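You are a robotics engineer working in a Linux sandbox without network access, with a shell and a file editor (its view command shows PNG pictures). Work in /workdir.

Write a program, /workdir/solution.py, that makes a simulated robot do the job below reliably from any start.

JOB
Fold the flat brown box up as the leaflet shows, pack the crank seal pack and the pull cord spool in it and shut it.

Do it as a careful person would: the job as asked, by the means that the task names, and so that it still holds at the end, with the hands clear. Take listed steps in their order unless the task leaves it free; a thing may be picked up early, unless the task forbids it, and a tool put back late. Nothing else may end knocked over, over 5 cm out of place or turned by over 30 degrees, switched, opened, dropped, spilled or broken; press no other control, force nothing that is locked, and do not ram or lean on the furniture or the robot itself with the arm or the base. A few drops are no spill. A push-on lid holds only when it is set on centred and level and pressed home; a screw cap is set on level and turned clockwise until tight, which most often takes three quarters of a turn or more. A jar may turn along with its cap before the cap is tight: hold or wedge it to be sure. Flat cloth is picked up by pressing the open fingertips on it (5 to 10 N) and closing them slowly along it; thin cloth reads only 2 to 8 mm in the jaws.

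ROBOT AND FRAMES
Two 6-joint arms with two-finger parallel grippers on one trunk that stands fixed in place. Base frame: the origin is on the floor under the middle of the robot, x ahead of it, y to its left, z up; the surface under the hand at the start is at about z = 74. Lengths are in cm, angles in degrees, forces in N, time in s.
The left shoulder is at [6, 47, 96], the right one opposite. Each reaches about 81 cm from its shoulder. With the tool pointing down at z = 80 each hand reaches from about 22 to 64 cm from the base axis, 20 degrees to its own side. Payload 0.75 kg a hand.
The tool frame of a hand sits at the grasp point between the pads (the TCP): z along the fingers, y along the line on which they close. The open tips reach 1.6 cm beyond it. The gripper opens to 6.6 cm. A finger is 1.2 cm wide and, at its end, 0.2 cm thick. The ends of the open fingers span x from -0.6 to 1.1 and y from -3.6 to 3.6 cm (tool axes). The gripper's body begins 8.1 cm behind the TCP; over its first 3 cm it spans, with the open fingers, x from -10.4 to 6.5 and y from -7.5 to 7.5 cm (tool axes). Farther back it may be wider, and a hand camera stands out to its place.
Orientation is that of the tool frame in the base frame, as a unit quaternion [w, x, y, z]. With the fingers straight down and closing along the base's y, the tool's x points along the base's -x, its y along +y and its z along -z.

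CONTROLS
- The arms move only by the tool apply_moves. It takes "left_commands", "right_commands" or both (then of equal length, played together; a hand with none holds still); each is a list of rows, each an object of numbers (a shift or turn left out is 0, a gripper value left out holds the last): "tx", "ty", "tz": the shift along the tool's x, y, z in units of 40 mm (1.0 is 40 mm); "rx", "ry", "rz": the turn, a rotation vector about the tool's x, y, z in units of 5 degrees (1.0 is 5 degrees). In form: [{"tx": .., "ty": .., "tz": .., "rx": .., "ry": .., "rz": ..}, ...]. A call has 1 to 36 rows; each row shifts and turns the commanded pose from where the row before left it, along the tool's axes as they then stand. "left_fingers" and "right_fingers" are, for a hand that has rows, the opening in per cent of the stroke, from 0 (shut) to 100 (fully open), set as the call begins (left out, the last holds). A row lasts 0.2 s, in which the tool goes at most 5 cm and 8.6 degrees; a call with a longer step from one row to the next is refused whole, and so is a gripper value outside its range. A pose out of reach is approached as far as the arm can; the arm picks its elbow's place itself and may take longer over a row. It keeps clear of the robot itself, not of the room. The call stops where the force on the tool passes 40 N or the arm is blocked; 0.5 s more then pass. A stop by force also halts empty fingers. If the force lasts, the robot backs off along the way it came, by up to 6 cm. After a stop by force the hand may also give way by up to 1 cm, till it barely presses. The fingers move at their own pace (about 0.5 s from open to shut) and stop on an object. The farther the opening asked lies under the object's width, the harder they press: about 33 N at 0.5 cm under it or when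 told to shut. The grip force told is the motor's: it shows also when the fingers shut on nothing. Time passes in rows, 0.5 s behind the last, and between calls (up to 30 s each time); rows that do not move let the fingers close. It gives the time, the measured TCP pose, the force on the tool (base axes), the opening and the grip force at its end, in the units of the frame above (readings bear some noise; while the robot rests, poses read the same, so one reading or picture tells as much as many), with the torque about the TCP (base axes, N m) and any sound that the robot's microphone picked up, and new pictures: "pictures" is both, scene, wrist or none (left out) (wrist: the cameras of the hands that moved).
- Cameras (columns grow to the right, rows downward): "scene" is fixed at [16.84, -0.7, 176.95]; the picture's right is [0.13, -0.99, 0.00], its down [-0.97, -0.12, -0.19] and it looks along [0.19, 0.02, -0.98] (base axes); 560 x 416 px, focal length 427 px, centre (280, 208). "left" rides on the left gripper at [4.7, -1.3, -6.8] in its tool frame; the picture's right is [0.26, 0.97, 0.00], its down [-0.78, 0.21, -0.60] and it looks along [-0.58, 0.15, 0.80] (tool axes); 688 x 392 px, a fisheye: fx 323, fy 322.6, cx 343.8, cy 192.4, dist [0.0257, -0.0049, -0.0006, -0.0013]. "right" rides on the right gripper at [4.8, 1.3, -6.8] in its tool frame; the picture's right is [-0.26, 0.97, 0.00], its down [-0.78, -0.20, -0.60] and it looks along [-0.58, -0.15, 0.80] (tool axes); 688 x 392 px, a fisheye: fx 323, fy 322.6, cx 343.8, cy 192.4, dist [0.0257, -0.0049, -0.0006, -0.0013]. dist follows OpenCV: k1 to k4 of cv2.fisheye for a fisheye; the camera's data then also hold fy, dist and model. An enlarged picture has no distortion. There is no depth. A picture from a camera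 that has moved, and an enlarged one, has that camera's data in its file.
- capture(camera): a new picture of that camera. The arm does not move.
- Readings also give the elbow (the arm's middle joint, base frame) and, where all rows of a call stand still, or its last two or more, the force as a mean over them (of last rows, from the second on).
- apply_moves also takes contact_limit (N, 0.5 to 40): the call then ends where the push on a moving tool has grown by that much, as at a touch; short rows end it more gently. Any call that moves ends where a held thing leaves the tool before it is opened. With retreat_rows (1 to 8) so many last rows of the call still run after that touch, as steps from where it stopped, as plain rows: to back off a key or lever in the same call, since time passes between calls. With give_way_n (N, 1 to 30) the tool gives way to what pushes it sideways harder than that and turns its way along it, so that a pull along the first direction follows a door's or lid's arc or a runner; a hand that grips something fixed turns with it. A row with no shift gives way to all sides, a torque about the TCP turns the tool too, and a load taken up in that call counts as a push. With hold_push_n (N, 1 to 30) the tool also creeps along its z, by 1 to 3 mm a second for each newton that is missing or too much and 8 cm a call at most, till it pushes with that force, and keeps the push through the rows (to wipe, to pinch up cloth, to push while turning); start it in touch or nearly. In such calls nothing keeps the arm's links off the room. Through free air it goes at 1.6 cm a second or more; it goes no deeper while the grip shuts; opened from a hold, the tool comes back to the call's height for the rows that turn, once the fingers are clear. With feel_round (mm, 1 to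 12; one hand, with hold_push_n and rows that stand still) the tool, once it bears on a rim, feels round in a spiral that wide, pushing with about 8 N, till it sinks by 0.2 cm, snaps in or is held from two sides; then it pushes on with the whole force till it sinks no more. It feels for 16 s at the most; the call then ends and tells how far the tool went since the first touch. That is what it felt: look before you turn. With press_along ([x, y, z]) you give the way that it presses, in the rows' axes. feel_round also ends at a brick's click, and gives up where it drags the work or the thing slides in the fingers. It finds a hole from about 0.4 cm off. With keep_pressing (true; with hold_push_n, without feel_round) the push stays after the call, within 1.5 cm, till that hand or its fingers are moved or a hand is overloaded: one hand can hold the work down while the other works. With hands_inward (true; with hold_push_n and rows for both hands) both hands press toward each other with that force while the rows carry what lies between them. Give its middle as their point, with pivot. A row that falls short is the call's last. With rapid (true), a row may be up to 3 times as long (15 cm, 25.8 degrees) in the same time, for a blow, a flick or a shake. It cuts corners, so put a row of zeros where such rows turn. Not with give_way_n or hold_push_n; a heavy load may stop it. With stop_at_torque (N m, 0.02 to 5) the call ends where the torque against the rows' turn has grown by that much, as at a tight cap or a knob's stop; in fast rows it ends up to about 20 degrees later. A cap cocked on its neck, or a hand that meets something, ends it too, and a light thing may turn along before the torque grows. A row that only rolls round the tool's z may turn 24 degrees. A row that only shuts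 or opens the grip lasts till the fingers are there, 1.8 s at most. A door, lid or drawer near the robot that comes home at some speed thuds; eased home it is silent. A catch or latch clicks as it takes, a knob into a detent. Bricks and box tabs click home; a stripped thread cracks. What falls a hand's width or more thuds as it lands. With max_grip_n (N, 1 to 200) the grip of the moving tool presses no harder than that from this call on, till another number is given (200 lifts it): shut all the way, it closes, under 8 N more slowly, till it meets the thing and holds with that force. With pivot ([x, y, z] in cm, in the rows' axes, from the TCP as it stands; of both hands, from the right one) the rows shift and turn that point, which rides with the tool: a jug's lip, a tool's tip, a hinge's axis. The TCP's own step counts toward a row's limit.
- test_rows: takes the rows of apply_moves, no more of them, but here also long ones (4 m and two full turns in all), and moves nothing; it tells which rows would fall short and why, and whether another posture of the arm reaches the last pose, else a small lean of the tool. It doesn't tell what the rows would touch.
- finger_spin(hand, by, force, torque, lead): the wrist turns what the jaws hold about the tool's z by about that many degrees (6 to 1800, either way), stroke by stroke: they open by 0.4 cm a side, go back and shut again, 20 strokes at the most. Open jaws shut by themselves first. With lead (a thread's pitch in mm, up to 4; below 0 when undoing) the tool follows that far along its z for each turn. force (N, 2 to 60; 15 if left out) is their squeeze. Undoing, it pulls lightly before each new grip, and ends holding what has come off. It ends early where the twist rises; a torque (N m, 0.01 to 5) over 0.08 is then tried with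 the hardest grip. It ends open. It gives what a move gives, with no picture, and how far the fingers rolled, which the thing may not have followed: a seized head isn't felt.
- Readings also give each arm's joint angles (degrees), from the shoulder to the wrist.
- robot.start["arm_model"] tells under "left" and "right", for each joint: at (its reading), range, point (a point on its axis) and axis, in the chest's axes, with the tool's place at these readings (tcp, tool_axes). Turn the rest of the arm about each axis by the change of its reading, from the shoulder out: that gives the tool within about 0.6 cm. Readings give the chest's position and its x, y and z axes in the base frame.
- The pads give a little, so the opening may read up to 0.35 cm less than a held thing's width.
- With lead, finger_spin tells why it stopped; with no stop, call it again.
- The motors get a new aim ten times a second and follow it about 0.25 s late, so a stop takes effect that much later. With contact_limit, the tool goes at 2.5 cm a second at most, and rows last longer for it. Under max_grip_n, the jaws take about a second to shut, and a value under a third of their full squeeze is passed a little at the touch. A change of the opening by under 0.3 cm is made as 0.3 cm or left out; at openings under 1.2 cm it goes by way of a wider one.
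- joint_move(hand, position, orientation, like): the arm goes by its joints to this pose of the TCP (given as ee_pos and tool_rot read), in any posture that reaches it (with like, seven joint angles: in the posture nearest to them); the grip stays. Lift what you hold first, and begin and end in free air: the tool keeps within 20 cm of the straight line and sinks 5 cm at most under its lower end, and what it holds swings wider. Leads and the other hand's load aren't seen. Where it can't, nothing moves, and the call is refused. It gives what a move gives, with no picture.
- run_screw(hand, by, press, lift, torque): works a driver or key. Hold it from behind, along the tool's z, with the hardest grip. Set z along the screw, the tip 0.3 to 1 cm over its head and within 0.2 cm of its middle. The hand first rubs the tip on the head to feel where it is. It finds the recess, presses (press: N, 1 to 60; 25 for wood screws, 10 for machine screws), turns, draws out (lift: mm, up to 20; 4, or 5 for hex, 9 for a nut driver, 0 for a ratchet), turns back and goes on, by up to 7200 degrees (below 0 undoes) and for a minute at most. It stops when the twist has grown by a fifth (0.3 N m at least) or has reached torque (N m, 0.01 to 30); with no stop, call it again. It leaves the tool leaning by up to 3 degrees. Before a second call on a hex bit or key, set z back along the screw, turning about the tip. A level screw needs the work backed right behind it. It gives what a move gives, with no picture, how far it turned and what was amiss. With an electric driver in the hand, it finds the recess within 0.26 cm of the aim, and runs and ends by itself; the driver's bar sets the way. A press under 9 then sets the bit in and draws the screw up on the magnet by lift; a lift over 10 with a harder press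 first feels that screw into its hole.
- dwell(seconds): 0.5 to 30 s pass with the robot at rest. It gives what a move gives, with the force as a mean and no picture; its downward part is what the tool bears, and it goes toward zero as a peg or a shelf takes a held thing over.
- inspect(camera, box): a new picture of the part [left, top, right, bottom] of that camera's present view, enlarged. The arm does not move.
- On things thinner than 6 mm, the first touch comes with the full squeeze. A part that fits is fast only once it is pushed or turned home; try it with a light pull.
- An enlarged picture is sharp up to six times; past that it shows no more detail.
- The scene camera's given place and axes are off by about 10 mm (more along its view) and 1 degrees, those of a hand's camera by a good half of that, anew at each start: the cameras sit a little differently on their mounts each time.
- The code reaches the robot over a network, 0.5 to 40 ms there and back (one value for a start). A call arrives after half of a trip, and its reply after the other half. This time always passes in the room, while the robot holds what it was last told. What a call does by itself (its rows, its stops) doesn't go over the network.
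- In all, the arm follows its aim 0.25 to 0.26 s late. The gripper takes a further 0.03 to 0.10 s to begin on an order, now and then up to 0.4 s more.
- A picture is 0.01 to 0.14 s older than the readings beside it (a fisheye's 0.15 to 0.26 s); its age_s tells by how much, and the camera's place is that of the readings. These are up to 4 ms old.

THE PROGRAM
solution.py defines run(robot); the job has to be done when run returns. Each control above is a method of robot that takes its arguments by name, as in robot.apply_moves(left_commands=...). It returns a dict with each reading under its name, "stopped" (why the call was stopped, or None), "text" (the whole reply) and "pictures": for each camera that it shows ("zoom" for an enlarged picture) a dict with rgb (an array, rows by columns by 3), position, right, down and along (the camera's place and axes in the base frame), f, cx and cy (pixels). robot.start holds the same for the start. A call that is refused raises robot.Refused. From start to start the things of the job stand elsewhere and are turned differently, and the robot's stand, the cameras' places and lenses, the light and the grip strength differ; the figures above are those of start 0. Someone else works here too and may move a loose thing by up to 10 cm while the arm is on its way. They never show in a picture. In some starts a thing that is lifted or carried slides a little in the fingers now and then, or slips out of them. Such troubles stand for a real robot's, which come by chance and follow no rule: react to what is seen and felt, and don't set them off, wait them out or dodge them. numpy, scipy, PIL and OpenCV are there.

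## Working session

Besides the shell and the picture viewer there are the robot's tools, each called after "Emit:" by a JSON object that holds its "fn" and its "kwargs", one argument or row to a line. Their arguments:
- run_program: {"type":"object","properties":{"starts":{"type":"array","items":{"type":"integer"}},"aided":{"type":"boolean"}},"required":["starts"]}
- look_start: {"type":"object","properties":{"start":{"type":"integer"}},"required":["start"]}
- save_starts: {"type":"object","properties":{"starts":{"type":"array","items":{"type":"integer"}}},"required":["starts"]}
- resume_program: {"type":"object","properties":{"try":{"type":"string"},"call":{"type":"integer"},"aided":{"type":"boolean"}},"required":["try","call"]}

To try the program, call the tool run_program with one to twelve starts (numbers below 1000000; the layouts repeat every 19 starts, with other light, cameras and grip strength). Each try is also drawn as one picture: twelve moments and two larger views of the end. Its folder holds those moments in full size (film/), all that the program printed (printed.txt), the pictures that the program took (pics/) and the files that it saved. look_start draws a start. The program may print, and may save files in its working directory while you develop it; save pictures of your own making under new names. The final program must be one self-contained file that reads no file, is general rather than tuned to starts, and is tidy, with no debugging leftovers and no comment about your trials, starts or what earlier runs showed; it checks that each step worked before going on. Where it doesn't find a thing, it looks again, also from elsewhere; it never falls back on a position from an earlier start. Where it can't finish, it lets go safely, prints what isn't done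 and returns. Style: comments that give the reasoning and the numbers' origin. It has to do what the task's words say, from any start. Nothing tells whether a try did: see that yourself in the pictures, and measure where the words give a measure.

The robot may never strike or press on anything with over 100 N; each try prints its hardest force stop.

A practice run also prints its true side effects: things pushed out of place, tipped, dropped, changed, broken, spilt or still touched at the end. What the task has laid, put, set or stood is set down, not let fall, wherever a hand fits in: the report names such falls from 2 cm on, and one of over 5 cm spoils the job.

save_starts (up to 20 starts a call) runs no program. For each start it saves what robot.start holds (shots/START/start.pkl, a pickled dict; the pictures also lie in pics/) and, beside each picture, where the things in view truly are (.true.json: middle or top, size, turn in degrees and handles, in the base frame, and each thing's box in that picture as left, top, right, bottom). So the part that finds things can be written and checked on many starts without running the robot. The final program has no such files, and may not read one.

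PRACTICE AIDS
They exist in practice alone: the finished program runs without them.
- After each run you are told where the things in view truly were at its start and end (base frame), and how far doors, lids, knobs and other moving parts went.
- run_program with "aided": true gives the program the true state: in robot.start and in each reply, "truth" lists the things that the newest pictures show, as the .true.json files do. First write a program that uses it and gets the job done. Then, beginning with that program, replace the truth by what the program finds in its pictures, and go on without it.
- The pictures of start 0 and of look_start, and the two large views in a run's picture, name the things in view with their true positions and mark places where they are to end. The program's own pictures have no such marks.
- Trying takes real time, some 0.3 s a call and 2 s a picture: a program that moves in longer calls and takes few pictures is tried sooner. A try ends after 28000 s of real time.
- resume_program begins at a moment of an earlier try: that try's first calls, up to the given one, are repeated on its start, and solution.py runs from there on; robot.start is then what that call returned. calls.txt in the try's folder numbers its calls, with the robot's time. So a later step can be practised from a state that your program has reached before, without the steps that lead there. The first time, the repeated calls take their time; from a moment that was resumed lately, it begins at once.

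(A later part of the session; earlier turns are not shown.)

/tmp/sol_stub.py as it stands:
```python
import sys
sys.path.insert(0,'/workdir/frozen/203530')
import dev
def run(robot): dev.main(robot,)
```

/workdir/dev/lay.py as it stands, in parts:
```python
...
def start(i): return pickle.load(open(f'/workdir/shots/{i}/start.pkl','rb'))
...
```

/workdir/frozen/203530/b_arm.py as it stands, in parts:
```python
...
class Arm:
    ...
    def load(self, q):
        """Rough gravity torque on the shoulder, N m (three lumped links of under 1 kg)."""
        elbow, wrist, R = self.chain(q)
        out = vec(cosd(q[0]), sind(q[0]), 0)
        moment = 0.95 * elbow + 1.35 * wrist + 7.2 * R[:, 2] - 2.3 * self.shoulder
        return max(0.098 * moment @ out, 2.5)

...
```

```bash
cd /workdir; for n in 57 63 26; do cut -c1-330 runs/065_start$n/log.txt | sed 's/array//g'; done
```

```text
A 0 ('l', ([-0.12, -0.24,  0.05,  0.25, -0.25, -0.02]), ([ 0.03, -0.02,  0.13])) ('r', ([-0.09, -0.12,  0.44,  0.32, -0.02, -0.27]), ([-0.17, -0.11, -0.15]))
A 1 ('l', ([-0.19,  0.56, -0.76,  0.23,  0.12, -0.01]), ([ 0.14, -0.24, -0.1 ])) ('r', ([ 0.32, -0.25,  0.41,  0.38,  0.18,  0.27]), ([-0.44,  0.16,  0.01]))
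A 2 ('l', ([ 0.19,  0.32, -0.38, -0.5 ,  0.22,  0.17]), ([ 0.12, -0.1 ,  0.07])) ('r', ([-0.6 ,  0.22,  0.21,  0.6 ,  0.06, -0.47]), ([ 0.05, -0.16, -0.21]))
A 3 ('l', ([ 0.12, -0.08,  0.37,  0.16, -0.35,  0.18]), ([ 0.13,  0.09, -0.12])) ('r', ([-0.1 ,  0.74, -1.29,  0.33,  0.43, -0.35]), ([ 0.1 ,  0.15, -0.09]))
A 4 ('l', ([ 0.08, -0.35,  0.14,  0.09, -0.14,  0.24]), ([0.02, 0.1 , 0.14])) ('r', ([-0.16,  0.53, -0.02,  0.49, -0.33, -0.32]), ([ 0.09,  0.21, -0.31]))
JM 10.9 None time_s: 10.9|left_ee_pos: [30.02, 22.11, 106.07]|left_tool_rot: [0.003, -0.002, 1.0, -0.002]|left_contact_force: [1.8, -1.7, 3.3]|left_wrist_torque: [0.07, 0.05, -0.04]|left_opening: 6.6|left_finger_force: 0.1|left_joint angles: [46.0, -2.8, 0.0, 93.2, 0.0, 89.3, 46.2]|left_elbow: [9.11, 43.79, 126. [ 0.08 -0.08 -0.
JM 11.6 None time_s: 11.6|left_ee_pos: [30.0, 22.13, 106.03]|left_tool_rot: [0.002, -0.002, 1.0, -0.001]|left_contact_force: [1.7, -2.1, 3.5]|left_wrist_torque: [0.09, 0.08, 0.03]|left_opening: 6.6|left_finger_force: 0.1|left_joint angles: [46.0, -2.8, 0.0, 93.3, 0.0, 89.3, 46.2]|left_elbow: [9.11, 43.79, 126.31 [ 0.19  0.24 -0.
B 0 ('l', ([ 0.08,  0.56,  0.78,  0.05, -0.34, -0.1 ]), ([-0.05,  0.16, -0.75])) ('r', ([-0.27,  0.89,  0.14,  0.58,  0.02, -0.2 ]), ([-0.  ,  0.04, -0.64]))
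B 1 ('l', ([ 0.06,  0.35,  1.58,  0.09, -0.4 ,  0.25]), ([-0.32,  0.4 , -1.12])) ('r', ([ 0.42,  0.33,  1.44,  0.58, -0.41,  0.25]), ([-0.71,  0.14, -1.03]))
B 2 ('l', ([-0.29,  1.43,  0.15,  0.51, -0.45, -0.35]), ([ 0.23, -0.09, -0.95])) ('r', ([-0.08,  0.76,  0.29,  0.09,  0.27, -0.23]), ([-0.09, -0.05, -0.65]))
B 3 ('l', ([-0.21,  0.6 ,  1.47,  0.35, -0.55, -0.45]), ([-0.15,  0.07, -1.13])) ('r', ([-0.06,  1.2 , -0.16,  0.27,  0.17, -0.08]), ([-0.01,  0.03, -0.95]))
B 4 ('l', ([-0.13,  1.04,  0.21,  0.21, -0.12,  0.03]), ([ 0.1 , -0.11, -0.74])) ('r', ([-0.2 ,  1.14,  0.35,  0.32, -0.2 , -0.64]), ([ 0.1 ,  0.09, -0.88]))
CL False stopped in row 1 (left hand): the force on the tool changed by as much as was asked; the commanded pose now lies on the row's line, as far along as the tool got
CL False stopped in row 1 (right hand): the force on the tool changed by as much as was asked; the commanded pose now lies on the row's line, as far along as the tool got
C 0 ('l', ([ 0.06,  0.69, -1.  ,  0.14,  0.19, -0.01]), ([ 0.35, -0.26,  0.09])) ('r', ([-0.35,  0.36,  0.26,  0.24, -0.26, -0.26]), ([ 0.12, -0.08, -0.36]))
C 1 ('l', ([ 0.09, -0.13,  0.33,  0.06,  0.33, -0.03]), ([-0.12,  0.24, -0.06])) ('r', ([ 0.01,  0.36, -0.19,  0.26,  0.31, -0.35]), ([-0.09,  0.05, -0.22]))
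C 2 ('l', ([ 0.57,  0.11, -0.17, -0.07,  0.11,  0.45]), ([0.2 , 0.26, 0.03])) ('r', ([-0.53,  0.95, -0.59,  0.55,  0.45, -0.54]), ([ 0.3 , -0.03, -0.2 ]))
C 3 ('l', ([ 0.06,  1.02, -2.02,  0.36,  1.05, -0.1 ]), ([ 0.2 , -0.02,  0.06])) ('r', ([ 0.09,  0.19,  0.45,  0.54, -0.32,  0.09]), ([-0.16,  0.16, -0.39]))
C 4 ('l', ([-0.53,  0.21, -0.02,  0.58, -0.1 , -0.64]), ([-0.03, -0.14, -0.12])) ('r', ([ 0.51,  0.1 ,  0.61,  0.05, -0.17,  0.29]), ([-0.33,  0.12, -0.38]))
A 0 ('l', ([ 0.21,  0.56, -0.84, -0.01,  0.59,  0.26]), ([ 0.23, -0.06,  0.08])) ('r', ([ 0.44, -0.09,  0.43,  0.1 , -0.12,  0.44]), ([-0.33,  0.1 , -0.16]))
A 1 ('l', ([-0.34, -0.06,  0.21,  0.03,  0.17, -0.47]), ([-0.3 , -0.12, -0.06])) ('r', ([ 0.33, -0.13,  0.67,  0.28, -0.46,  0.18]), ([-0.34,  0.22, -0.23]))
A 2 ('l', ([ 0.53,  0.15,  0.1 , -0.59,  0.15,  0.75]), ([ 0.03,  0.12, -0.11])) ('r', ([ 0.03,  0.44,  0.4 ,  0.29, -0.81, -0.42]), ([ 0.13,  0.13, -0.41]))
A 3 ('l', ([ 0.25,  0.85, -1.51,  0.28,  0.49,  0.39]), ([ 0.35,  0.04, -0.07])) ('r', ([-0.08, -0.72,  1.35,  0.13, -0.75, -0.02]), ([-0.03, -0.1 , -0.01]))
A 4 ('l', ([ 0.35, -0.31,  0.07, -0.18,  0.16,  0.24]), ([0.01, 0.2 , 0.15])) ('r', ([ 0.13,  0.32, -0.22, -0.04, -0.07,  0.08]), ([ 0.06,  0.16, -0.08]))
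JM 10.8 None time_s: 10.8|left_ee_pos: [29.99, 22.22, 105.89]|left_tool_rot: [0.0, -0.006, 1.0, 0.0]|left_contact_force: [2.4, -2.0, 2.9]|left_wrist_torque: [0.09, 0.13, -0.02]|left_opening: 6.6|left_finger_force: 0.2|left_joint angles: [45.9, -2.8, 0.0, 93.5, 0.0, 89.2, 46.6]|left_elbow: [9.1, 43.8, 126.29]|rig [ 0.05  0.03 -0.
JM 11.5 None time_s: 11.5|left_ee_pos: [29.99, 22.22, 105.86]|left_tool_rot: [0.0, -0.006, 1.0, 0.0]|left_contact_force: [2.8, -2.6, 2.6]|left_wrist_torque: [0.08, 0.15, 0.01]|left_opening: 6.6|left_finger_force: 0.0|left_joint angles: [45.9, -2.8, 0.0, 93.6, 0.0, 89.2, 46.6]|left_elbow: [9.1, 43.8, 126.29]|righ [ 0.06  0.15 -0.
B 0 ('l', ([ 0.16,  1.14, -0.27,  0.09,  0.48, -0.06]), ([ 0.14,  0.05, -0.58])) ('r', ([-0.36,  1.21,  0.11,  0.3 , -0.12, -0.43]), ([ 0.16,  0.  , -0.82]))
B 1 ('l', ([-0.15,  0.8 ,  0.47,  0.25, -0.17, -0.18]), ([-0.13,  0.06, -0.94])) ('r', ([-0.15,  1.08,  0.25,  0.39,  0.05, -0.36]), ([-0.1 , -0.08, -1.07]))
B 2 ('l', ([-0.07,  1.04,  0.12,  0.17,  0.28, -0.06]), ([-0.01,  0.01, -0.74])) ('r', ([-0.04,  1.2 ,  0.2 ,  0.11, -0.2 , -0.24]), ([ 0.14,  0.05, -0.81]))
B 3 ('l', ([-0.03, -1.06,  4.13,  0.03, -1.97, -0.46]), ([-0.24,  0.31, -0.95])) ('r', ([-0.29,  1.17, -0.05,  0.15,  0.08, -0.39]), ([ 0.15, -0.13, -0.98]))
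B 4 ('l', ([-0.12,  1.16, -0.18,  0.03,  0.28, -0.29]), ([ 0.06, -0.16, -0.61])) ('r', ([-0.05,  0.71,  0.47,  0.28, -0.15, -0.05]), ([-0.05,  0.05, -0.67]))
CL False stopped in row 1 (left hand): the force on the tool changed by as much as was asked; the commanded pose now lies on the row's line, as far along as the tool got
CL False stopped in row 1 (right hand): the force on the tool changed by as much as was asked; the commanded pose now lies on the row's line, as far along as the tool got
C 0 ('l', ([-0.19,  0.3 , -0.56,  0.03,  0.67, -0.36]), ([-0.06, -0.1 ,  0.1 ])) ('r', ([-0.25,  0.55, -0.1 ,  0.01, -0.14, -0.19]), ([ 0.21,  0.01, -0.29]))
C 1 ('l', ([-0.32,  0.52, -0.77,  0.28,  0.76, -0.24]), ([-0.09, -0.16, -0.06])) ('r', ([ 0.13, -0.2 ,  0.78,  0.27,  0.03,  0.03]), ([-0.38, -0.05, -0.23]))
C 2 ('l', ([-0.32,  0.83, -0.47,  0.32,  0.06, -0.36]), ([ 0.2 , -0.18, -0.24])) ('r', ([ 0.43,  0.43,  0.12,  0.08, -0.07,  0.13]), ([-0.1 ,  0.26, -0.32]))
C 3 ('l', ([-0.02,  0.82, -1.38,  0.09,  0.79, -0.08]), ([ 0.05, -0.07, -0.06])) ('r', ([-0.15,  1.75, -2.97,  0.12,  1.63, -0.48]), ([ 0.17,  0.11, -0.14]))
C 4 ('l', ([ 0.06,  0.5 , -0.13,  0.13, -0.06, -0.11]), ([ 0.16, -0.05, -0.24])) ('r', ([ 0.25,  0.49, -0.52,  0.19,  0.7 ,  0.09]), ([-0.14,  0.17, -0.03]))
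A 0 ('l', ([ 0.06,  0.09, -0.13,  0.  ,  0.04, -0.26]), ([ 0.06, -0.01,  0.01])) ('r', ([-0.19,  0.04, -0.01,  0.32,  0.15, -0.48]), ([-0.02, -0.04, -0.02]))
A 1 ('l', ([-0.05, -0.02,  0.13,  0.17, -0.01,  0.08]), ([-0.03,  0.04, -0.05])) ('r', ([-0.14,  0.22, -0.01,  0.21,  0.32, -0.03]), ([-0.05, -0.11, -0.19]))
A 2 ('l', ([ 0.13,  0.25,  0.01, -0.25,  0.09,  0.15]), ([ 0.01, -0.01, -0.14])) ('r', ([-0.11,  0.12,  0.06,  0.64, -0.09, -0.37]), ([-0.  ,  0.13, -0.04]))
A 3 ('l', ([-0.01,  0.9 , -1.65,  0.24,  0.87,  0.13]), ([ 0.12, -0.06, -0.01])) ('r', ([-0.17,  0.87, -1.43,  0.33,  0.86, -0.6 ]), ([ 0.07,  0.03, -0.09]))
A 4 ('l', ([-0.05,  0.05,  0.05,  0.13, -0.23,  0.11]), ([ 0.06, -0.04, -0.06])) ('r', ([-0.19,  0.15,  0.06,  0.4 , -0.07, -0.19]), ([ 0.  ,  0.04, -0.12]))
JM 10.8 None time_s: 10.8|left_ee_pos: [30.04, 22.01, 105.82]|left_tool_rot: [0.001, -0.002, 1.0, 0.0]|left_contact_force: [1.3, -3.4, 2.6]|left_wrist_torque: [0.0, -0.06, -0.01]|left_opening: 6.61|left_finger_force: 0.1|left_joint angles: [46.2, -2.5, 0.0, 93.3, -0.1, 89.2, 46.3]|left_elbow: [9.19, 43.61, 126.2 [ 0.1  -0.18 -0.
JM 11.6 None time_s: 11.6|left_ee_pos: [30.04, 22.02, 105.8]|left_tool_rot: [0.001, -0.002, 1.0, 0.0]|left_contact_force: [1.7, -2.6, 1.9]|left_wrist_torque: [0.01, -0.04, -0.03]|left_opening: 6.61|left_finger_force: 0.1|left_joint angles: [46.1, -2.5, 0.0, 93.3, -0.1, 89.2, 46.3]|left_elbow: [9.19, 43.61, 126.2 [ 0.13  0.11 -0.
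B 0 ('l', ([-0.04,  0.97,  0.25,  0.1 , -0.18, -0.21]), ([ 0.04, -0.03, -0.74])) ('r', ([-0.25,  0.88,  0.4 ,  0.53, -0.17, -0.34]), ([-0.03, -0.  , -0.76]))
B 1 ('l', ([-0.01,  0.95,  0.58, -0.03, -0.15,  0.09]), ([-0.16,  0.12, -1.14])) ('r', ([-0.17,  1.05,  0.22,  0.62,  0.13, -0.19]), ([-0.15, -0.05, -1.04]))
B 2 ('l', ([-0.31,  0.98,  0.08,  0.56, -0.01, -0.54]), ([ 0.06, -0.04, -0.68])) ('r', ([0.02, 0.93, 0.22, 0.19, 0.08, 0.  ]), ([-0.01,  0.07, -0.68]))
B 3 ('l', ([-0.05,  1.15, -0.11,  0.27,  0.13,  0.01]), ([ 0.03,  0.01, -0.91])) ('r', ([-0.08,  0.87,  0.79,  0.14, -0.43, -0.32]), ([ 0.01, -0.05, -1.1 ]))
B 4 ('l', ([-0.17,  0.82,  0.38,  0.25, -0.34, -0.17]), ([ 0.07, -0.1 , -0.7 ])) ('r', ([-0.19,  1.06, -0.02,  0.46,  0.16, -0.24]), ([ 0.06,  0.12, -0.63]))
CL False stopped in row 1 (left hand): the force on the tool changed by as much as was asked; the commanded pose now lies on the row's line, as far along as the tool got
CL False stopped in row 1 (right hand): the force on the tool changed by as much as was asked; the commanded pose now lies on the row's line, as far along as the tool got
C 0 ('l', ([ 0.06,  0.41, -0.36,  0.22,  0.18, -0.17]), ([ 0.17, -0.02, -0.07])) ('r', ([ 0.13,  0.25, -0.12,  0.25,  0.36,  0.18]), ([-0.16,  0.08, -0.09]))
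C 1 ('l', ([-0.  ,  0.26, -0.14,  0.2 ,  0.3 ,  0.23]), ([ 0.01,  0.08, -0.15])) ('r', ([ 0.1 ,  0.5 , -0.2 ,  0.22,  0.54, -0.26]), ([-0.19,  0.05, -0.34]))
C 2 ('l', ([ 0.4 ,  0.41,  0.06, -0.46,  0.18,  0.59]), ([ 0.04,  0.08, -0.26])) ('r', ([-0.01,  0.1 ,  0.08,  0.41,  0.09, -0.17]), ([-0.08,  0.1 , -0.08]))
C 3 ('l', ([-0.02,  0.45, -0.52,  0.2 ,  0.3 ,  0.13]), ([ 0.05, -0.  , -0.14])) ('r', ([ 0.06,  1.01, -1.38,  0.1 ,  0.99, -0.21]), ([-0.06,  0.09, -0.21]))
C 4 ('l', ([-0.11,  0.37, -0.18,  0.22,  0.08,  0.15]), ([ 0.07, -0.07, -0.13])) ('r', ([ 0.04,  0.33, -0.06,  0.23,  0.15,  0.04]), ([-0.06,  0.09, -0.16]))
```

```bash
cd /workdir; for n in 57 63 26; do grep ^JM runs/065_start$n/log.txt | sed 's/.*\[/[/'; done; python3 - <<'E'
import pickle,glob,numpy as np
for d in sorted(glob.glob('shots/*'))[:8]:
    s=pickle.load(open(d+'/start.pkl','rb')); print(d,s['left_ee_pos'],s['left_tool_rot'],s['right_ee_pos'],s['right_tool_rot'])
E
```

```text
[ 0.08 -0.08 -0.28]
[ 0.19  0.24 -0.83]
[ 0.05  0.03 -0.46]
[ 0.06  0.15 -0.69]
[ 0.1  -0.18 -0.53]
[ 0.13  0.11 -0.57]
shots/0 [32.82, 13.25, 104.41] [-0.004, 0.001, 1.0, 0.006] [32.46, -14.22, 103.91] [-0.003, 0.0, 1.0, -0.004]
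shots/1 [28.49, 5.68, 106.93] [-0.004, 0.0, 1.0, 0.006] [34.65, -23.41, 107.25] [-0.004, 0.0, 1.0, -0.002]
shots/10 [27.63, 8.82, 106.7] [-0.003, 0.0, 1.0, 0.005] [32.68, -13.58, 102.03] [-0.003, -0.001, 1.0, -0.005]
shots/11 [28.91, 1.05, 94.46] [-0.003, 0.001, 1.0, 0.005] [44.24, -35.87, 101.16] [-0.004, 0.0, 1.0, -0.003]
shots/12 [28.86, 3.12, 106.27] [-0.003, 0.0, 1.0, 0.006] [35.66, -21.86, 106.31] [-0.003, 0.0, 1.0, -0.004]
shots/13 [34.13, 9.39, 101.6] [-0.004, 0.001, 1.0, 0.005] [34.72, -23.26, 105.42] [-0.004, 0.0, 1.0, -0.003]
shots/14 [37.32, 27.49, 99.63] [-0.005, 0.001, 1.0, 0.004] [34.18, -9.0, 100.71] [-0.004, 0.0, 1.0, -0.006]
shots/15 [33.39, 11.81, 101.72] [-0.003, 0.002, 1.0, 0.004] [38.24, -17.07, 97.93] [-0.004, -0.001, 1.0, -0.004]
```

```bash
cd /workdir; cp /tmp/sol_stub.py solution.py; cat dev/ed.py; grep -n "resync\|JOINT_BIAS\|bias" src/*.py | grep -v "^src/b_arm"; cat src/l_job.py
```

```text
def sub(f,a,b,n=1):
    p='/workdir/src/'+f; s=open(p).read(); assert s.count(a)>=1,(f,a[:60]); open(p,'w').write(s.replace(a,b) if n==0 else s.replace(a,b,n))
def between(f,a,b,new):
    p='/workdir/src/'+f; s=open(p).read(); i=s.index(a); j=len(s) if b is None else s.index(b,i); open(p,'w').write(s[:i]+new+s[j:])
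src/f_rig.py:92:                        arm.resync()
src/f_rig.py:257:            arm.bias_count[:] = 0
from k_move import *  #dev


# ---------------------------------------------------------------- the job

class Job:
    def __init__(self, robot):
        self.rig = Rig(robot)
        self.scene, self.room = self.rig.scene, self.rig.room
        self.eyes, self.planner = Eyes(self.rig), Planner(self.rig)
        self.porter = Porter(self.rig, self.eyes, self.planner)
        self.todo = all_steps()

    def begin(self):
        self.eyes.survey()
        # The leaflet leaves it free which side goes up first.
        orders = self.todo, self.todo[2:4] + self.todo[:2] + self.todo[4:]
        self.todo = min(orders, key=lambda steps: self.planner.plan(steps, self.scene.angles, self.scene.place)[0])

    def work(self):
        while self.todo:
            step = self.todo[0]
            checkpoint(self)  #dev
            (self.pack if step.name in CORNERS else self.fold)(step)
            self.todo.pop(0)

    def attempt(self, action, *arguments):
        """Do something that may go wrong. If it does, the hands let go and the answer is None."""
        try:
            return action(*arguments) or True
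        except (Trouble, self.rig.robot.Refused) as trouble:
            print("Trouble:", trouble)
            log("TROUBLE", trouble)  #dev
            self.rig.free_hands()

    def arrange(self, step):
        """Slide the box and move things aside till a step can be done; returns its ways and their costs."""
        planner, slides = self.planner, 0
        for _ in range(14):
            place, angles = self.scene.place.copy(), self.scene.angles
            cost, places, aside = planner.plan(self.todo, angles, place)
            weighed = planner.weigh(step, angles, place[None])
            costs = planner.without(weighed, [step.name])[:, 0]
            log("PLAN", round(cost, 2), places[0], aside, costs)  #dev
            # A slide that ended near its target, or the third one, has done enough if the step is in reach.
            if costs.min() < np.inf and (places[0] is place and not aside or slides and apart(places[0], place) < 2 or slides > 2):
                return weighed[0], costs
            if cost == np.inf:
                break
            if aside:
                self.porter.park(aside[0], places)
            elif (apart(places[0], place) > 0.8 and planner.without(planner.weigh(step, angles, places[0][None]), [step.name]).min() < np.inf
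                  and self.porter.slide(places[0], places)):
                slides += 1
            else:
                planner.rule_out(step, places[0], 2.2)
        raise Trouble(f"no place found for the box from which to {step.title}")

    def press(self, held):
        """Hold the box down in the given way, or let it go; False if things weren't where they were thought to be."""
        rig = self.rig
        if held is not rig.holding:
            rig.let_go()
            if held:
                rig.approach(held, self.scene.place)
                if not self.eyes.look(held.hand):
                    return False
                rig.holding = held
                rig.perform(held, self.scene.place)
        return True

    def set_up(self, step, failures):
        """Bring the box and the hands to a step's start. Returns the number of the way chosen and its act."""
        for _ in range(5):
            ways, costs = self.arrange(step)
            number = int(np.argmin([cost + 0.4 * failures.count(i) for i, cost in enumerate(costs)]))
            held, act = ways[number]
            log("WAY", number, act.hand, costs[number])  #dev
            failures.append(number)
            if self.press(held):
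                self.rig.approach(act, self.scene.place)
                if self.eyes.look(*act.starts):
                    return step.ways(self.scene.angles)[number][1]
            failures.pop()
        raise Trouble("the box does not stay where it is seen")

    def gain(self, step, changes=()):
        return step.gain({**self.scene.angles, "clicks": self.rig.clicks, **dict(changes)})

    def fold(self, step):
        """Do a step of the leaflet, measure what came of it, and do it again till that is enough."""
        scene, tried = self.scene, []
        for _ in range(step.tries):
            if self.gain(step) >= step.wanted:
                return
            act = self.attempt(self.set_up, step, tried)
            if not act:
                self.eyes.look()
                continue
            before, reached = scene.angles, self.gain(step)
            went = self.attempt(self.rig.perform, act, scene.place.copy(), self.eyes.confirm)
            felt = went and step.within is None and self.gain(step, step.result) >= step.wanted
            scene.loosen(0.7 if went else 5, [crease for crease, angle in before.items() if angle > 5])
            scene.unsettle(0.6, 1.5)
            for crease, angle in step.result.items():
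                change = angle - before[crease]
                if went and (felt or step.within):
                    scene.expect(crease, angle, 2 if felt else max(6, abs(change) / 2.5))
                else:
                    scene.expect(crease, angle - change / 2, max(6, abs(change) / 2))
            if felt and step.result is LOCKED:
                scene.lock(LOCKED)
            self.eyes.look(*act.starts)
            self.eyes.measure(step.creases, step.within or 8)
            if went and self.gain(step) > reached + 0.2 * step.wanted:
                tried.pop()    # a way that gains ground has not failed
            log("RESULT", step.name, went, round(self.gain(step), 1))  #dev
        if self.gain(step) < step.least:
            raise Trouble(f"failed to {step.name}")

    def put_in(self, step):
        self.rig.let_go()
        self.eyes.look()
        self.arrange(step)
        name, place = step.name, self.scene.place
        u, v, turn = SPOTS_IN_BOX[name]
        goal = vec(*placed(place[None], vec(u, v, 0)[None])[0, 0, :2], place[2] + turn, 0)
        # If no one grip reaches both the thing and the box, it is first set down on the way.
        # If it cannot even be picked up, the box is in the hand's way and has to go farther off.
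        if not (self.porter.carry(name, goal[None]) or self.porter.park(name, [place])):
            thing = self.room.things[name]
            self.planner.rule_out(step, thing, norm(thing[:2] - place[:2]) + 4, np.inf)

    def pack(self, step):
        """Put a thing in the box, and again if it is not then seen on its spot."""
        name = step.name
        for tries_left in reversed(range(step.tries)):
            self.attempt(self.put_in, step)
            p, R = compose(invert(on_table(self.scene.place)), on_table(self.room.things[name]))
            u, v, turn = SPOTS_IN_BOX[name]
            skew = (name == PACK) * abs(sind(atan2d(R[1, 0], R[0, 0]) - turn))
            corners = p + CORNERS[name] @ R.T
            log("PACKED", name, p, skew)  #dev
            # Within 1 cm of its spot it leaves room for the other thing; at the least it must clear the wings and the flap.
            clear = (np.abs(corners[:, 0]) < 7.6).all() and (np.abs(corners[:, 1] - 0.5) < 6.4).all()
            if clear and (norm(p[:2] - (u, v)) + 5 * skew < 1.2 or tries_left < 3 or name == SPOOL):
                del self.room.things[name]
                return
        raise Trouble(f"failed to pack the {name}")


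def run(robot):
    job = Job(robot)
    if job.attempt(job.begin):
        job.attempt(job.work)
    job.attempt(job.rig.clear_away)
    if job.todo:
        print("Not done:", "; ".join(step.title for step in job.todo))
    else:
        print("The box is folded, packed and shut.")
```

```bash
cd /workdir; grep -h -B12 -A3 "left the tool" runs/064_start67/log.txt | sed -n 18,36p | cut -c1-200;  grep -h -A2 "(left hand): the held" runs/064_start{28,31,37,72}/log.txt | grep " R\[" | cut -c1-200
```

```text
STEP fold in the far wing call 377 t658 cpu79 {'inner': 99, 'side-': 90, 'fe-': 90, 'top': 80, 'be-': 89, 'front': 90, 'fe+': 90, 'back': 34, 'side+': 90, 'be+': 88, 'flap': 16, 'wing+': 66}
PLAN 0.12 [40.11 -3.8  -0.51] () [0.   0.02 4.04 0.06 0.13 0.15 4.17 0.19]
WAY 0 left 0.0
#378 t663 n18 L[ 9.39 25.11 10.43] e[0.25 0.15 0.22] F[2 1 2] o6.6
SEEN #381 S+L s0 fit292 mis0.3 [40.07 -3.98 -0.53] d[-0.03  0.32 -0.53] cpu80
#382 t665 n1 R[-0.07  1.28  0.3 ] e[-0.13  0.11  0.08] F[ 7  5 29] o6.5
#383 t667 n8 L[ 7.27 20.04  9.57] e[ 0.32  0.15 -0.03] F[ 9 -2 -5] o6.6 wing+=70
#384 t668 n2 L[ 6.56 19.66 10.16] e[ 0.23  0.15 -0.09] F[ 9 -2 -5] o6.6 back=36 wing+=83
#385 t669 n3 L[ 5.94 19.67 10.13] e[ 0.34  0.18 -0.03] F[ 7 -2 -5] o5.0 wing+=105
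#386 t670 n3 L[ 5.37 19.8   9.94] e[0.47 0.23 0.13] F[10 -1 -3] o3.8 back=35 wing+=122
#387 t672 n3 L[ 4.93 20.02  9.6 ] e[0.4  0.21 0.16] F[ 8  0 -4] o2.5 wing+=143
#388 t674 n28 L[ 4.65 20.32  9.15] e[0.49 0.25 0.2 ] F[-3  1  1] o1.2 wing+=164 stopped in row 4 (left hand): the held thing left the tool; the commanded pose is now the measured one
#389 t679 n25 R[-0.07  1.28  0.3 ] e[-0.26  0.08  0.09] F[-2 -2 28] o6.6 L[ 4.65 20.32  9.15] e[0.4  0.25 0.1 ] F[-1  3  2] o1.2
#390 t681 n5 L[ 7.02 20.06  9.54] e[0.07 0.14 0.12] F[-7  1  3] o6.6 back=33 wing+=96
#391 t682 n6 L[ 9.3  25.82 11.16] e[0.07 0.01 0.02] F[ 6 -2 -4] o6.6
--
RESULT turn up the near wing True 69.4

#397 t652 n25 R[-0.11  0.66  0.3 ] e[-0.1   0.26  0.17] F[ -4 -11  23] o6.6 L[ 4.65 19.83  9.8 ] e[ 0.03  0.46 -0.03] F[1 2 3] o1.4 back=37 lid=-2 flap=22 wing+=162
#428 t699 n24 R[0.21 0.64 0.3 ] e[0.19 0.08 0.13] F[ 2  3 28] o6.6 L[-4.65 20.84  8.37] e[ 0.06  0.38 -0.2 ] F[1 3 5] o1.3 back=34 lid=-7 wing-=161 flap=24
#403 t694 n25 R[-0.09  1.17  0.3 ] e[-0.36  0.12  0.13] F[ 1  3 24] o6.6 L[ 4.65 19.81  9.83] e[0.3  0.28 0.01] F[0 2 4] o1.4
#412 t682 n22 R[-0.06  0.81  0.3 ] e[-0.09 -0.01  0.05] F[-4 -8 24] o6.6 L[ 4.65 20.1   9.46] e[0.31 0.46 0.08] F[5 5 4] o1.3 flap=21
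#464 t766 n24 R[0.04 1.26 0.3 ] e[0.07 0.11 0.02] F[ 0 -4 26] o6.6 L[-4.65 20.98  8.13] e[-0.03  0.24 -0.19] F[-5  4  6] o1.4 back=31 wing-=158 flap=21
#497 t819 n25 R[0.03 1.03 0.3 ] e[0.06 0.13 0.02] F[ 3  6 27] o6.6 L[-4.65 21.06  8.  ] e[ 0.02  0.24 -0.02] F[2 3 1] o1.3
#423 t708 n25 R[0.04 0.79 0.3 ] e[-0.59  0.25  0.07] F[ 2 -2 24] o6.6 L[ 4.65 19.88  9.73] e[0.2  0.18 0.13] F[-5  2  3] o1.3 inner=99
```

```bash
cd /workdir; sed -n 1,60p runs/064_start59/log.txt | grep -v "^#" | cut -c1-170; sed -n 125,165p runs/064_start63/log.txt | cut -c1-190
```

```text
SEEN #4 S s0 fit209 mis0.4 [45.05 24.26 21.39] d[ 0.95 -1.34  0.39] cpu2
SEEN #7 L s0 fit149 mis0.0 [44.51 25.16 21.57] d[ 0.41 -0.44  0.57] cpu6
SEEN #11 L s0 fit146 mis0.9 [44.33 25.51 21.28] d[ 0.23 -0.09  0.28] cpu7
SEEN #21 L s0 fit148 mis0.7 [44.25 25.51 21.28] d[ 0.15 -0.09  0.28] cpu7
SEEN #24 L s0 fit152 mis1.8 [44.24 25.54 21.28] d[ 0.14 -0.06  0.28] cpu8
SEEN #27 L s0 fit143 mis0.7 [44.19 25.57 21.3 ] d[ 0.09 -0.03  0.3 ] cpu8
ASTRAY right
SEEN #32 R s0 fit195 mis0.0 [44.19 25.55 21.28] d[ 0.09 -0.05  0.28] cpu9
SEEN #36 R s0 fit178 mis1.6 [44.27 25.71 21.54] d[0.17 0.11 0.54] cpu10
SEEN #40 R s0 fit150 mis0.3 [44.3  25.74 21.6 ] d[0.2  0.14 0.6 ] cpu11
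SEEN #44 R s0 fit99 mis0.0 [44.28 25.72 21.57] d[0.18 0.12 0.57] cpu11
SEEN #47 R s0 fit173 mis7.5 [44.27 25.7  21.55] d[0.17 0.1  0.55] cpu12
SPOT #50  pack S (array([  28.81,   -4.2 , -148.03]), 0.68) [28.1 -4.4 32. ]
SPOT #50 spool S (array([ 52.53,  -2.76, 147.56]), 1.09) [52.5 -3.3 89. ]

STEP lift the far side call 50 t127 cpu35 {}
PLAN 5.94 [36.5 14.   7.5] ('crank seal pack',) [inf inf inf inf inf inf inf inf inf inf inf inf inf inf inf inf]
CARRY crank seal pack right 15 [28.81 -4.2  31.97] [ 59. -21.  60.]
SPOT #54  pack S+R (array([  28.58,   -4.15, -147.89]), 0.78) [28.1 -4.4 32. ]
SEEN #60 S s0 fit212 mis0.2 [44.27 25.7  21.55] d[0.17 0.1  0.55] cpu36
SPOT #67  pack S+R (array([ 59.05, -21.35,  60.  ]), 0.81) [ 58.7 -21.5  59. ]
PLAN 4.03 [36.5 14.   7.5] () [inf inf inf inf inf inf inf inf inf inf inf inf inf inf inf inf]
SLIDE [44.27 25.7  21.55] -> [36.5 14.   7.5] [40.39 19.85 21.55] 12 [('left', array([0., 2., 2.]))] []
#147 t265 n3 L[8.61 2.   4.9 ] e[ 0.02 -0.21  0.11] F[ 1 -3  9] o0.2
#148 t268 n15 L[17.66  5.96  4.9 ] e[-0.04 -0.49  0.16] F[-5  6  3] o0.2 box[38.1 11.7 14. ]
#149 t270 n3 L[8.61 2.   4.9 ] e[-0.02 -0.48  0.16] F[ 1 -1  0] o3.0
#150 t272 n4 L[ 8.56  2.   10.5 ] e[ 0.09 -0.19  0.02] F[ 0  0 -4] o3.0
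SEEN #153 S+L s0 fit286 mis7.8 [37.97 11.75 14.47] d[-0.13  0.05  0.47] cpu53
PLAN 6.62 [37.97 11.75 14.47] () [ inf  inf  inf  inf  inf  inf 0.79  inf  inf  inf 0.67  inf  inf  inf 0.69  inf]
WAY 10 right 0.6704601601497491
#154 t278 n16 L[3.5 3.  9. ] e[ 0.05 -0.14 -0.11] F[ 4 -5 -2] o0.0
SEEN #157 S+L s0 fit242 mis0.0 [37.9  11.8  14.57] d[-0.2   0.1   0.57] cpu54
#158 t280 n4 L[3.5 3.  1.5] e[-0.02  0.11 -0.08] F[-3  4  2] o0.0
#159 t283 n11 L[3.5 3.  0.3] e[ 0.17 -0.01  0.06] F[ 6 -8 21] o0.0
#160 t287 n18 R[-12.01  -1.77   9.86] e[-0.05 -0.39 -0.11] F[-3 -5  2] o6.6
SEEN #163 S+R s0 fit237 mis0.1 [37.81 12.11 14.59] d[-0.09  0.31  0.59] cpu55
#164 t290 n1 L[3.5  2.68 0.3 ] e[0.09 0.02 0.04] F[-4  0 21] o0.0
#165 t291 n4 R[-11.71  -1.77   2.06] e[-0.06 -0.36 -0.09] F[-3 -4  3] o6.6
#166 t292 n3 R[-11.71  -1.77   0.86] e[-0.12 -0.3   0.26] F[-3 -3  4] o6.6 right hand out of reach, approached as far as the arm can: row 3 (row 3: the arm would meet the robot's body; short
TROUBLE the right hand was stopped (out of reach)
#167 t293 n1 R[-11.83  -2.07   1.12] e[-0.    0.15  0.06] F[-3 -3  2] o6.6
#168 t294 n2 R[-11.83  -2.07   1.12] e[-0.    0.15  0.07] F[-3 -3  1] o6.6
#169 t295 n4 R[-12.56  -4.2    4.42] e[-0.25  0.08 -0.52] F[ 4  5 -5] o6.6
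#170 t297 n6 R[-12.92  -5.27  11.07] e[-0.3   0.16 -0.63] F[ 4  5 -4] o6.6
#171 t298 n3 R[-12.92  -5.27  14.07] e[-0.18  0.3  -0.67] F[-1 -1 -4] o6.6
#172 t300 n7 L[3.66 2.69 8.86] e[ 0.17 -0.08  0.04] F[ 0  0 -3] o0.0
SEEN #175 S+R s0 fit284 mis0.2 [37.81 12.02 14.6 ] d[-0.09  0.22  0.6 ] side+ 90.0~0.9(89.7) side- 1.0~0.9(0.3) cpu55
RESULT lift the near side None 1.0
PLAN 6.68 [37.81 12.02 14.6 ] () [ inf  inf  inf  inf  inf  inf  inf  inf  inf  inf 0.72  inf  inf  inf 0.74  inf]
WAY 14 right 0.7359520150465009
#176 t303 n1 L[3.5 3.  9. ] e[0.09 0.   0.16] F[ 3 -4 -4] o0.0
SEEN #179 S+L s0 fit226 mis0.0 [37.73 11.97 14.61] d[-0.17  0.17  0.61] cpu57
#180 t306 n4 L[3.5 3.  1.5] e[-0.05  0.12  0.12] F[-3  3  2] o0.0
#181 t309 n11 L[3.5 3.  0.3] e[ 0.07 -0.06  0.06] F[ 10 -12  21] o0.0
#182 t314 n25 R[-12.01  -1.77   9.86] e[-0.1   0.36 -0.49] F[-3 -5  2] o6.6 box[37.8 11.9 14. ]
SEEN #185 S+R s0 fit212 mis0.4 [37.49 12.25 14.58] d[-0.31  0.35  0.58] cpu57
#186 t317 n1 L[3.65 2.68 0.3 ] e[-0.    0.05  0.04] F[-7  5 21] o0.0
#187 t318 n4 R[-11.7   -1.77   2.06] e[-0.26  0.36  1.26] F[-3 -5  3] o6.6 right hand out of reach, approached as far as the arm can: row 4 (row 4: the arm would meet the robot's body; short
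TROUBLE the right hand was stopped (out of reach)
#188 t319 n1 R[-11.97  -1.41   3.32] e[-0.03  0.28  0.2 ] F[-2 -3  1] o6.6
#189 t320 n2 R[-11.97  -1.41   3.32] e[-0.03  0.29  0.2 ] F[-1 -2  1] o6.6
#190 t321 n4 R[-12.67  -3.57   6.61] e[-0.17  0.14 -0.42] F[ 4  6 -4] o6.6
#191 t323 n6 R[-13.02  -4.65  13.26] e[-0.15  0.19 -0.64] F[ 3  2 -4] o6.6
#192 t324 n3 R[-13.02  -4.65  16.26] e[-0.21  0.12 -0.49] F[ 0 -1 -3] o6.6
```

```bash
cd /workdir; cat src/e_room.py src/i_plan.py
```

```text
from e_find import *  #dev


# ---------------------------------------------------------------- keeping clear

def finger_balls(opening, depths):
    """Points (as balls of no size) on both fingers' long edges, so far behind their ends."""
    d = vec(depths)[:, None]
    x = np.hstack([-0.08 - 0.353 * d, 0.9 + 0.208 * d])
    y = opening / 2 + np.hstack([0.096 * d, 0.256 + 0.41 * d])
    return np.array([(x[k, i], s * y[k, j], 1.6 - d[k, 0], 0)
                     for k in range(len(d)) for i in (0, 1) for j in (0, 1) for s in (1, -1)])


@functools.lru_cache(None)
def hand_shape(hand, opening):
    """Balls (x, y, z, radius in the tool frame) that cover the fingers, rail, camera, motor and wrist."""
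    balls = [(x, s * (opening / 2 + 1.5), z, 1.3) for s in (1, -1) for x in (-1.3, 0, 1.5) for z in (-5, -7)]
    balls += [(x, y, -9.1, 1.3) for x in (-0.8, 0.8) for y in np.linspace(-6.5, 6.5, 7)]
    balls += [(5.3, -1.3 * SIDE[hand], -8.3, 1.2), (3.2, -1.3 * SIDE[hand], -9, 1.0)]
    balls += [(-1.2, 0, -12, 3.2), (-5.2, 0, -13, 2.0), (-8.7, 0, -12.3, 3.0), (0, 0, -16.3, 4.2), (0, 0, -20, 3.6)]
    return np.vstack([balls, finger_balls(opening, np.arange(0, 5.7, 0.8))])


def hand_balls(hand, pose, opening):
    balls = hand_shape(hand, round(opening, 1))
    return np.c_[pose[0] + balls[:, :3] @ pose[1].T, balls[:, 3]]


def arm_balls(arm, q, opening):
    """The hand and forearm at motor angles q as balls in the base frame."""
    elbow, wrist, R = arm.chain(q + arm.offsets(q))
    t = np.linspace(0.15, 1, 7)[:, None]
    return np.vstack([hand_balls(arm.name, (wrist + R[:, 2] * HAND, R), opening),
                      np.c_[wrist + t * (elbow - wrist), np.full(7, 3.4)]])


def ball_gaps(balls, others):
    return (cdist(balls[:, :3], others[:, :3]) - others[:, 3]).min(1) - balls[:, 3]


def deck_gaps(points):
    """The robot refuses to bring a hand within x < 17.9 and z < 83.5, where its own deck is."""
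    dx, dz = points[..., 0] - 17.9, points[..., 2] - 83.5
    return np.where((dx > 0) | (dz > 0), np.hypot(np.maximum(dx, 0), np.maximum(dz, 0)), np.maximum(dx, dz))


def thing_gaps(name, place, points):
    p, R = on_table(place)
    local = (points - p) @ R
    if name == PACK:
        aside = np.linalg.norm(np.maximum(np.abs(local[..., :2]) - (5, 2.5), 0), axis=-1)
    else:
        aside = np.maximum(np.linalg.norm(local[..., :2], axis=-1) - 2.6, 0)
    return np.hypot(aside, np.maximum(local[..., 2] - 2, 0))


class Room:
    """The table and what stands on it besides the box."""

    def __init__(self):
        self.table, self.leaflet = None, None
        self.things = {}    # the pack and the spool, while they lie outside the box: name: place

    def board(self):
        return compose(on_table(self.leaflet), (np.zeros(3), LEAFLET_AXES))

    def leaflet_gaps(self, points):
        """Distance from the leaflet and its stand, which takes up 20 cm behind it."""
        if self.leaflet is None:
            return np.full(points.shape[:-1], np.inf)
        p, R = self.board()
        local, (width, height) = (points - p) @ R, LEAFLET_SIZE
        return np.linalg.norm(local - np.clip(local, (-width / 2, 0, -20), (width / 2, height, 0)), axis=-1)

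    def fixed_gaps(self, points):
        """Distance from what a hand has to go round; beyond the shoulders, walls may stand."""
        return np.min([deck_gaps(points), self.leaflet_gaps(points) - 1, 62 - points[..., 1]], 0)

    def backdrop(self, picture, pose, balls):
        """The picture at half size: +1 for card that may be the box's, -1 where it surely isn't.

        Walls, floor and the leaflet's drawings are brown too, the arms (`balls`) mirror any
        colour, and the pack's print is as pale a blue as the table: all these count for nothing.
        """
        rows, columns = picture.light[::2, ::2].shape
        pixels = grid(2 * np.arange(rows), 2 * np.arange(columns))[:, ::-1]
        ground = picture.on_plane(pixels, TABLE, pose)
        over_table = outside_by(self.table, ground) < -1 if self.table else True
        on_board = np.zeros(len(ground), bool)
        if self.leaflet is not None:
            p, R = self.board()
            eye, end = (pose[0] - p) @ R, (ground - p) @ R
            met = eye + (end - eye) * (eye[2] / np.maximum(eye[2] - end[:, 2:], 1e-3))
            on_board = (end[:, 2] < 0) & (np.abs(met[:, 0]) < LEAFLET_SIZE[0] / 2 + 2) & (met[:, 1] < LEAFLET_SIZE[1] + 2)
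        card, table, white = (mask[::2, ::2].ravel() for mask in (picture.card, picture.table, picture.white))
        image = (np.float32(card & over_table & ~on_board) - (table | white & on_board)).reshape(rows, columns)
        # Closing gaps of up to 5 cm in the deep blue fills in the pack.
        span = np.ones([int(2.5 * picture.f[0] / max(pose[0][2] - TABLE, 15)) | 1] * 2, np.uint8)
        pack = cv2.morphologyEx(np.uint8(picture.deep_blue[::2, ::2]), cv2.MORPH_CLOSE, span)
        image[cv2.dilate(pack, np.ones((3, 3), np.uint8)) > 0] = 0
        balls = balls[(balls[:, :3] - pose[0]) @ pose[1][:, 2] > balls[:, 3] + 10]
        sizes = picture.f[0] * (balls[:, 3] + 0.5) / np.linalg.norm(balls[:, :3] - pose[0], axis=1)
        for pixel, size in zip(picture.project(balls[:, :3], pose), sizes):
            cv2.circle(image, np.int32(pixel / 2).tolist(), int(size / 2 + 1), 0, -1)
        return image
from h_steps import *  #dev


# ---------------------------------------------------------------- where to work
#
# The arms reach each step only with the box in some places, so it is slid about between steps.
# Margins are in cm, below 0 where something can't be done. Sliding the box once costs 1.

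PLACES = grid(np.arange(23, 52, 1.5), np.arange(-14, 31, 2), np.arange(-45, 46, 7.5))
COMPASS = np.array([(cosd(a), sind(a)) for a in range(0, 360, 20)])
PARKING_COST = 2.0


def outermost(balls):
    """Of each layer 2.5 cm thick, the balls that stand out farthest to some side."""
    level = np.round(balls[:, 2] / 2.5)
    layers = [balls[level == z] for z in np.unique(level)]
    return np.vstack([layer[np.unique((layer[:, :2] @ COMPASS.T + layer[:, 3:]).argmax(0))] for layer in layers])


def in_the_way(held, angles):
    """Whether standing card leaves no room for the hand that holds the box down."""
    balls = held.balls(held.hand)
    balls = balls[balls[:, 2] > 1.5]
    return (np.min(list(card_gaps(balls[:, :3], angles).values()), 0) < balls[:, 3]).any()


def strain(margin):
    return np.where(margin < 0, np.inf, 0.08 * np.maximum(3 - margin, 0) ** 2)


def apart(a, b, degrees=3):
    """How far places lie apart, with so many degrees of turn counting as 1 cm."""
    return np.linalg.norm((a - b) / (1, 1, degrees), axis=-1)


class Planner:
    def __init__(self, rig):
        self.rig, self.room = rig, rig.room
        self.maps, self.things = {}, {}
        self.parked = []    # a thing's name for each time that it was moved aside
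        self.bans = []    # a step and a test for the places from which it has proved impossible

    def reach(self, hand, poses, places):
        """Margins of the joints through these poses of a thing, for each of its places."""
        arm, margins = self.rig.arms[hand], np.full(len(places), np.inf)
        alive, q = np.arange(len(places)), None
        for (p, R), _ in poses:
            some = places[alive]
            q = arm.ik((placed(some, p[None])[:, 0], turned(some, R.T).swapaxes(1, 2)), q)
            margins[alive] = np.minimum(margins[alive], spare(q - arm.errors[:6]) - 0.5)
            keep = margins[alive] >= 0
            alive, q = alive[keep], q[keep]
        return margins

    def thing_margins(self, balls, places):
        """Margins from each loose thing, as a row for each."""
        balls = balls[balls[:, 2] - balls[:, 3] < 3]
        points = placed(places, balls[:, :3])
        return np.array([(thing_gaps(*thing, points) - balls[:, 3]).min(1, initial=99) - 1.3
                         for thing in self.room.things.items()]).reshape(-1, len(places))

    def act_margins(self, act, places):
        """An act's margins for the arms and what is fixed, and those from the loose things."""
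        margins, loose = np.full(len(places), np.inf), np.full((len(self.room.things), len(places)), np.inf)
        for hand in act.starts:
            margins = np.minimum(margins, self.reach(hand, act.poses(hand), places))
            alive, balls = margins >= 0, act.balls(hand)
            if alive.any():
                loose[:, alive] = np.minimum(loose[:, alive], self.thing_margins(balls, places[alive]))
                balls = outermost(balls) if alive.sum() > 50 else balls
                gaps = self.room.fixed_gaps(placed(places[alive], balls[:, :3])) - balls[:, 3]
                margins[alive] = np.minimum(margins[alive], gaps.min(1) - 0.3)
        return margins, loose

    def on_table_by(self, points, places):
        return -outside_by(self.room.table, placed(places, points)).max(1)

    def card_margins(self, angles, places):
        """The same for the box itself. Flat card may hang over the table's edge or lie under the deck."""
        balls = flat_points(np.vstack(folded(COVERS, angles)))
        margins = np.minimum(self.on_table_by(RIMS[0], places) + 3,
                             self.room.leaflet_gaps(placed(places, outermost(balls)[:, :3])).min(1) - 0.5)
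        high = balls[balls[:, 2] > 2.3]
        if len(high):
            margins = np.minimum(margins, deck_gaps(placed(places, outermost(high)[:, :3])).min(1) - 0.5)
        thin = balls[np.unique(np.round(balls / 2.5), axis=0, return_index=True)[1]]
        return margins, self.thing_margins(thin, places)

    def weigh(self, step, angles, places, care=0.0):
        """The ways to do a step, the cost of each at each place, and where each loose thing blocks it.

        `care` is kept in hand (cm), for a box that will come to lie only near the place.
        """
        before, after = self.card_margins(angles, places), self.card_margins({**angles, **step.result}, places)
        card, card_loose = np.minimum(before[0], after[0]), np.minimum(before[1], after[1])
        for banned, test in self.bans:
            card[test(places) & (banned is step)] = -1
        some = card >= 0
        ways, costs, blocked, known = step.ways(angles), [], [], {}
        for held, act in ways:
            margins, loose = card.copy(), card_loose.copy()
            if held and ball_gaps(held.balls(held.hand, -1), act.balls(act.hand)).min() < 0.8:
                margins[:] = -1
            else:
                for part in filter(None, (held, act)):
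                    if part not in known:
                        known[part] = self.act_margins(part, places[some])
                    margins[some] = np.minimum(margins[some], known[part][0])
                    loose[:, some] = np.minimum(loose[:, some], known[part][1])
            if held:
                margins = np.minimum(margins, self.on_table_by(held.poses(held.hand)[-1][0][0][None], places) + 1)
            cramped = held is not None and in_the_way(held, angles)
            costs.append(strain(margins) + 0.5 * (margins < care / 2) + 4 * cramped + 0.02 * len(costs))
            blocked.append(loose < care)
        return ways, np.array(costs), dict(zip(self.room.things, np.swapaxes(blocked, 0, 1)))

    def without(self, weighed, gone):
        """The costs of the ways if these things are out of the way."""
        _, costs, blocked = weighed
        return np.where(np.any([blocked[name] for name in self.room.things if name not in gone], 0), np.inf, costs)

    def chart(self, steps, angles):
        """Weigh each step at all PLACES, anew whenever a loose thing has moved."""
        if any(apart(place, self.things.get(name, 0), 10) > 1.5 for name, place in self.room.things.items()):
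            self.maps, self.things = {}, dict(self.room.things)
        for step in steps:
            if step not in self.maps:
                self.maps[step] = self.weigh(step, angles, PLACES, 0.8)
            angles = {**angles, **step.result}

    def rule_out(self, step, middle, radius, degrees=3):
        self.bans.append((step, lambda places: apart(places, middle, degrees) < radius))
        self.maps.pop(step, None)

    def itinerary(self, steps, here, place, gone):
        """The cost of all steps and the box's place for each; `here` weighs the first at its present place."""
        values = [np.zeros(len(PLACES))]
        for i in reversed(range(len(steps))):
            packed = [step.name for step in steps[:i + 1]]
            own = self.without(self.maps[steps[i]], [*gone, *packed]).min(0)
            values.insert(0, own + np.minimum(values[0], 1 + values[0].min()))
        places, totals = [], []
        for now, later in zip(values, values[1:]):
            nearest = apart(PLACES, place).argmin()
            staying = now[nearest]
            if not places:
                staying = self.without(here, [*gone, steps[0].name]).min() + min(later[nearest], 1 + later.min())
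            moving = 1 + now + 0.02 * apart(PLACES, place)
            place = PLACES[moving.argmin()] if moving.min() < staying else place
            places.append(place)
            totals.append(min(moving.min(), staying))
        return totals[0], places

    def plan(self, steps, angles, place):
        """The cheapest course: its cost, the box's place for each step, and the things to move aside first."""
        self.chart(steps, angles)
        here, courses = self.weigh(steps[0], angles, place[None]), []
        for count in range(len(self.room.things) + 1):
            for gone in itertools.combinations(self.room.things, count):
                cost, places = self.itinerary(steps, here, place, gone)
                courses.append((cost + PARKING_COST * sum(1 + self.parked.count(name) for name in gone), places, gone))
        return min(courses, key=lambda course: course[0])
```

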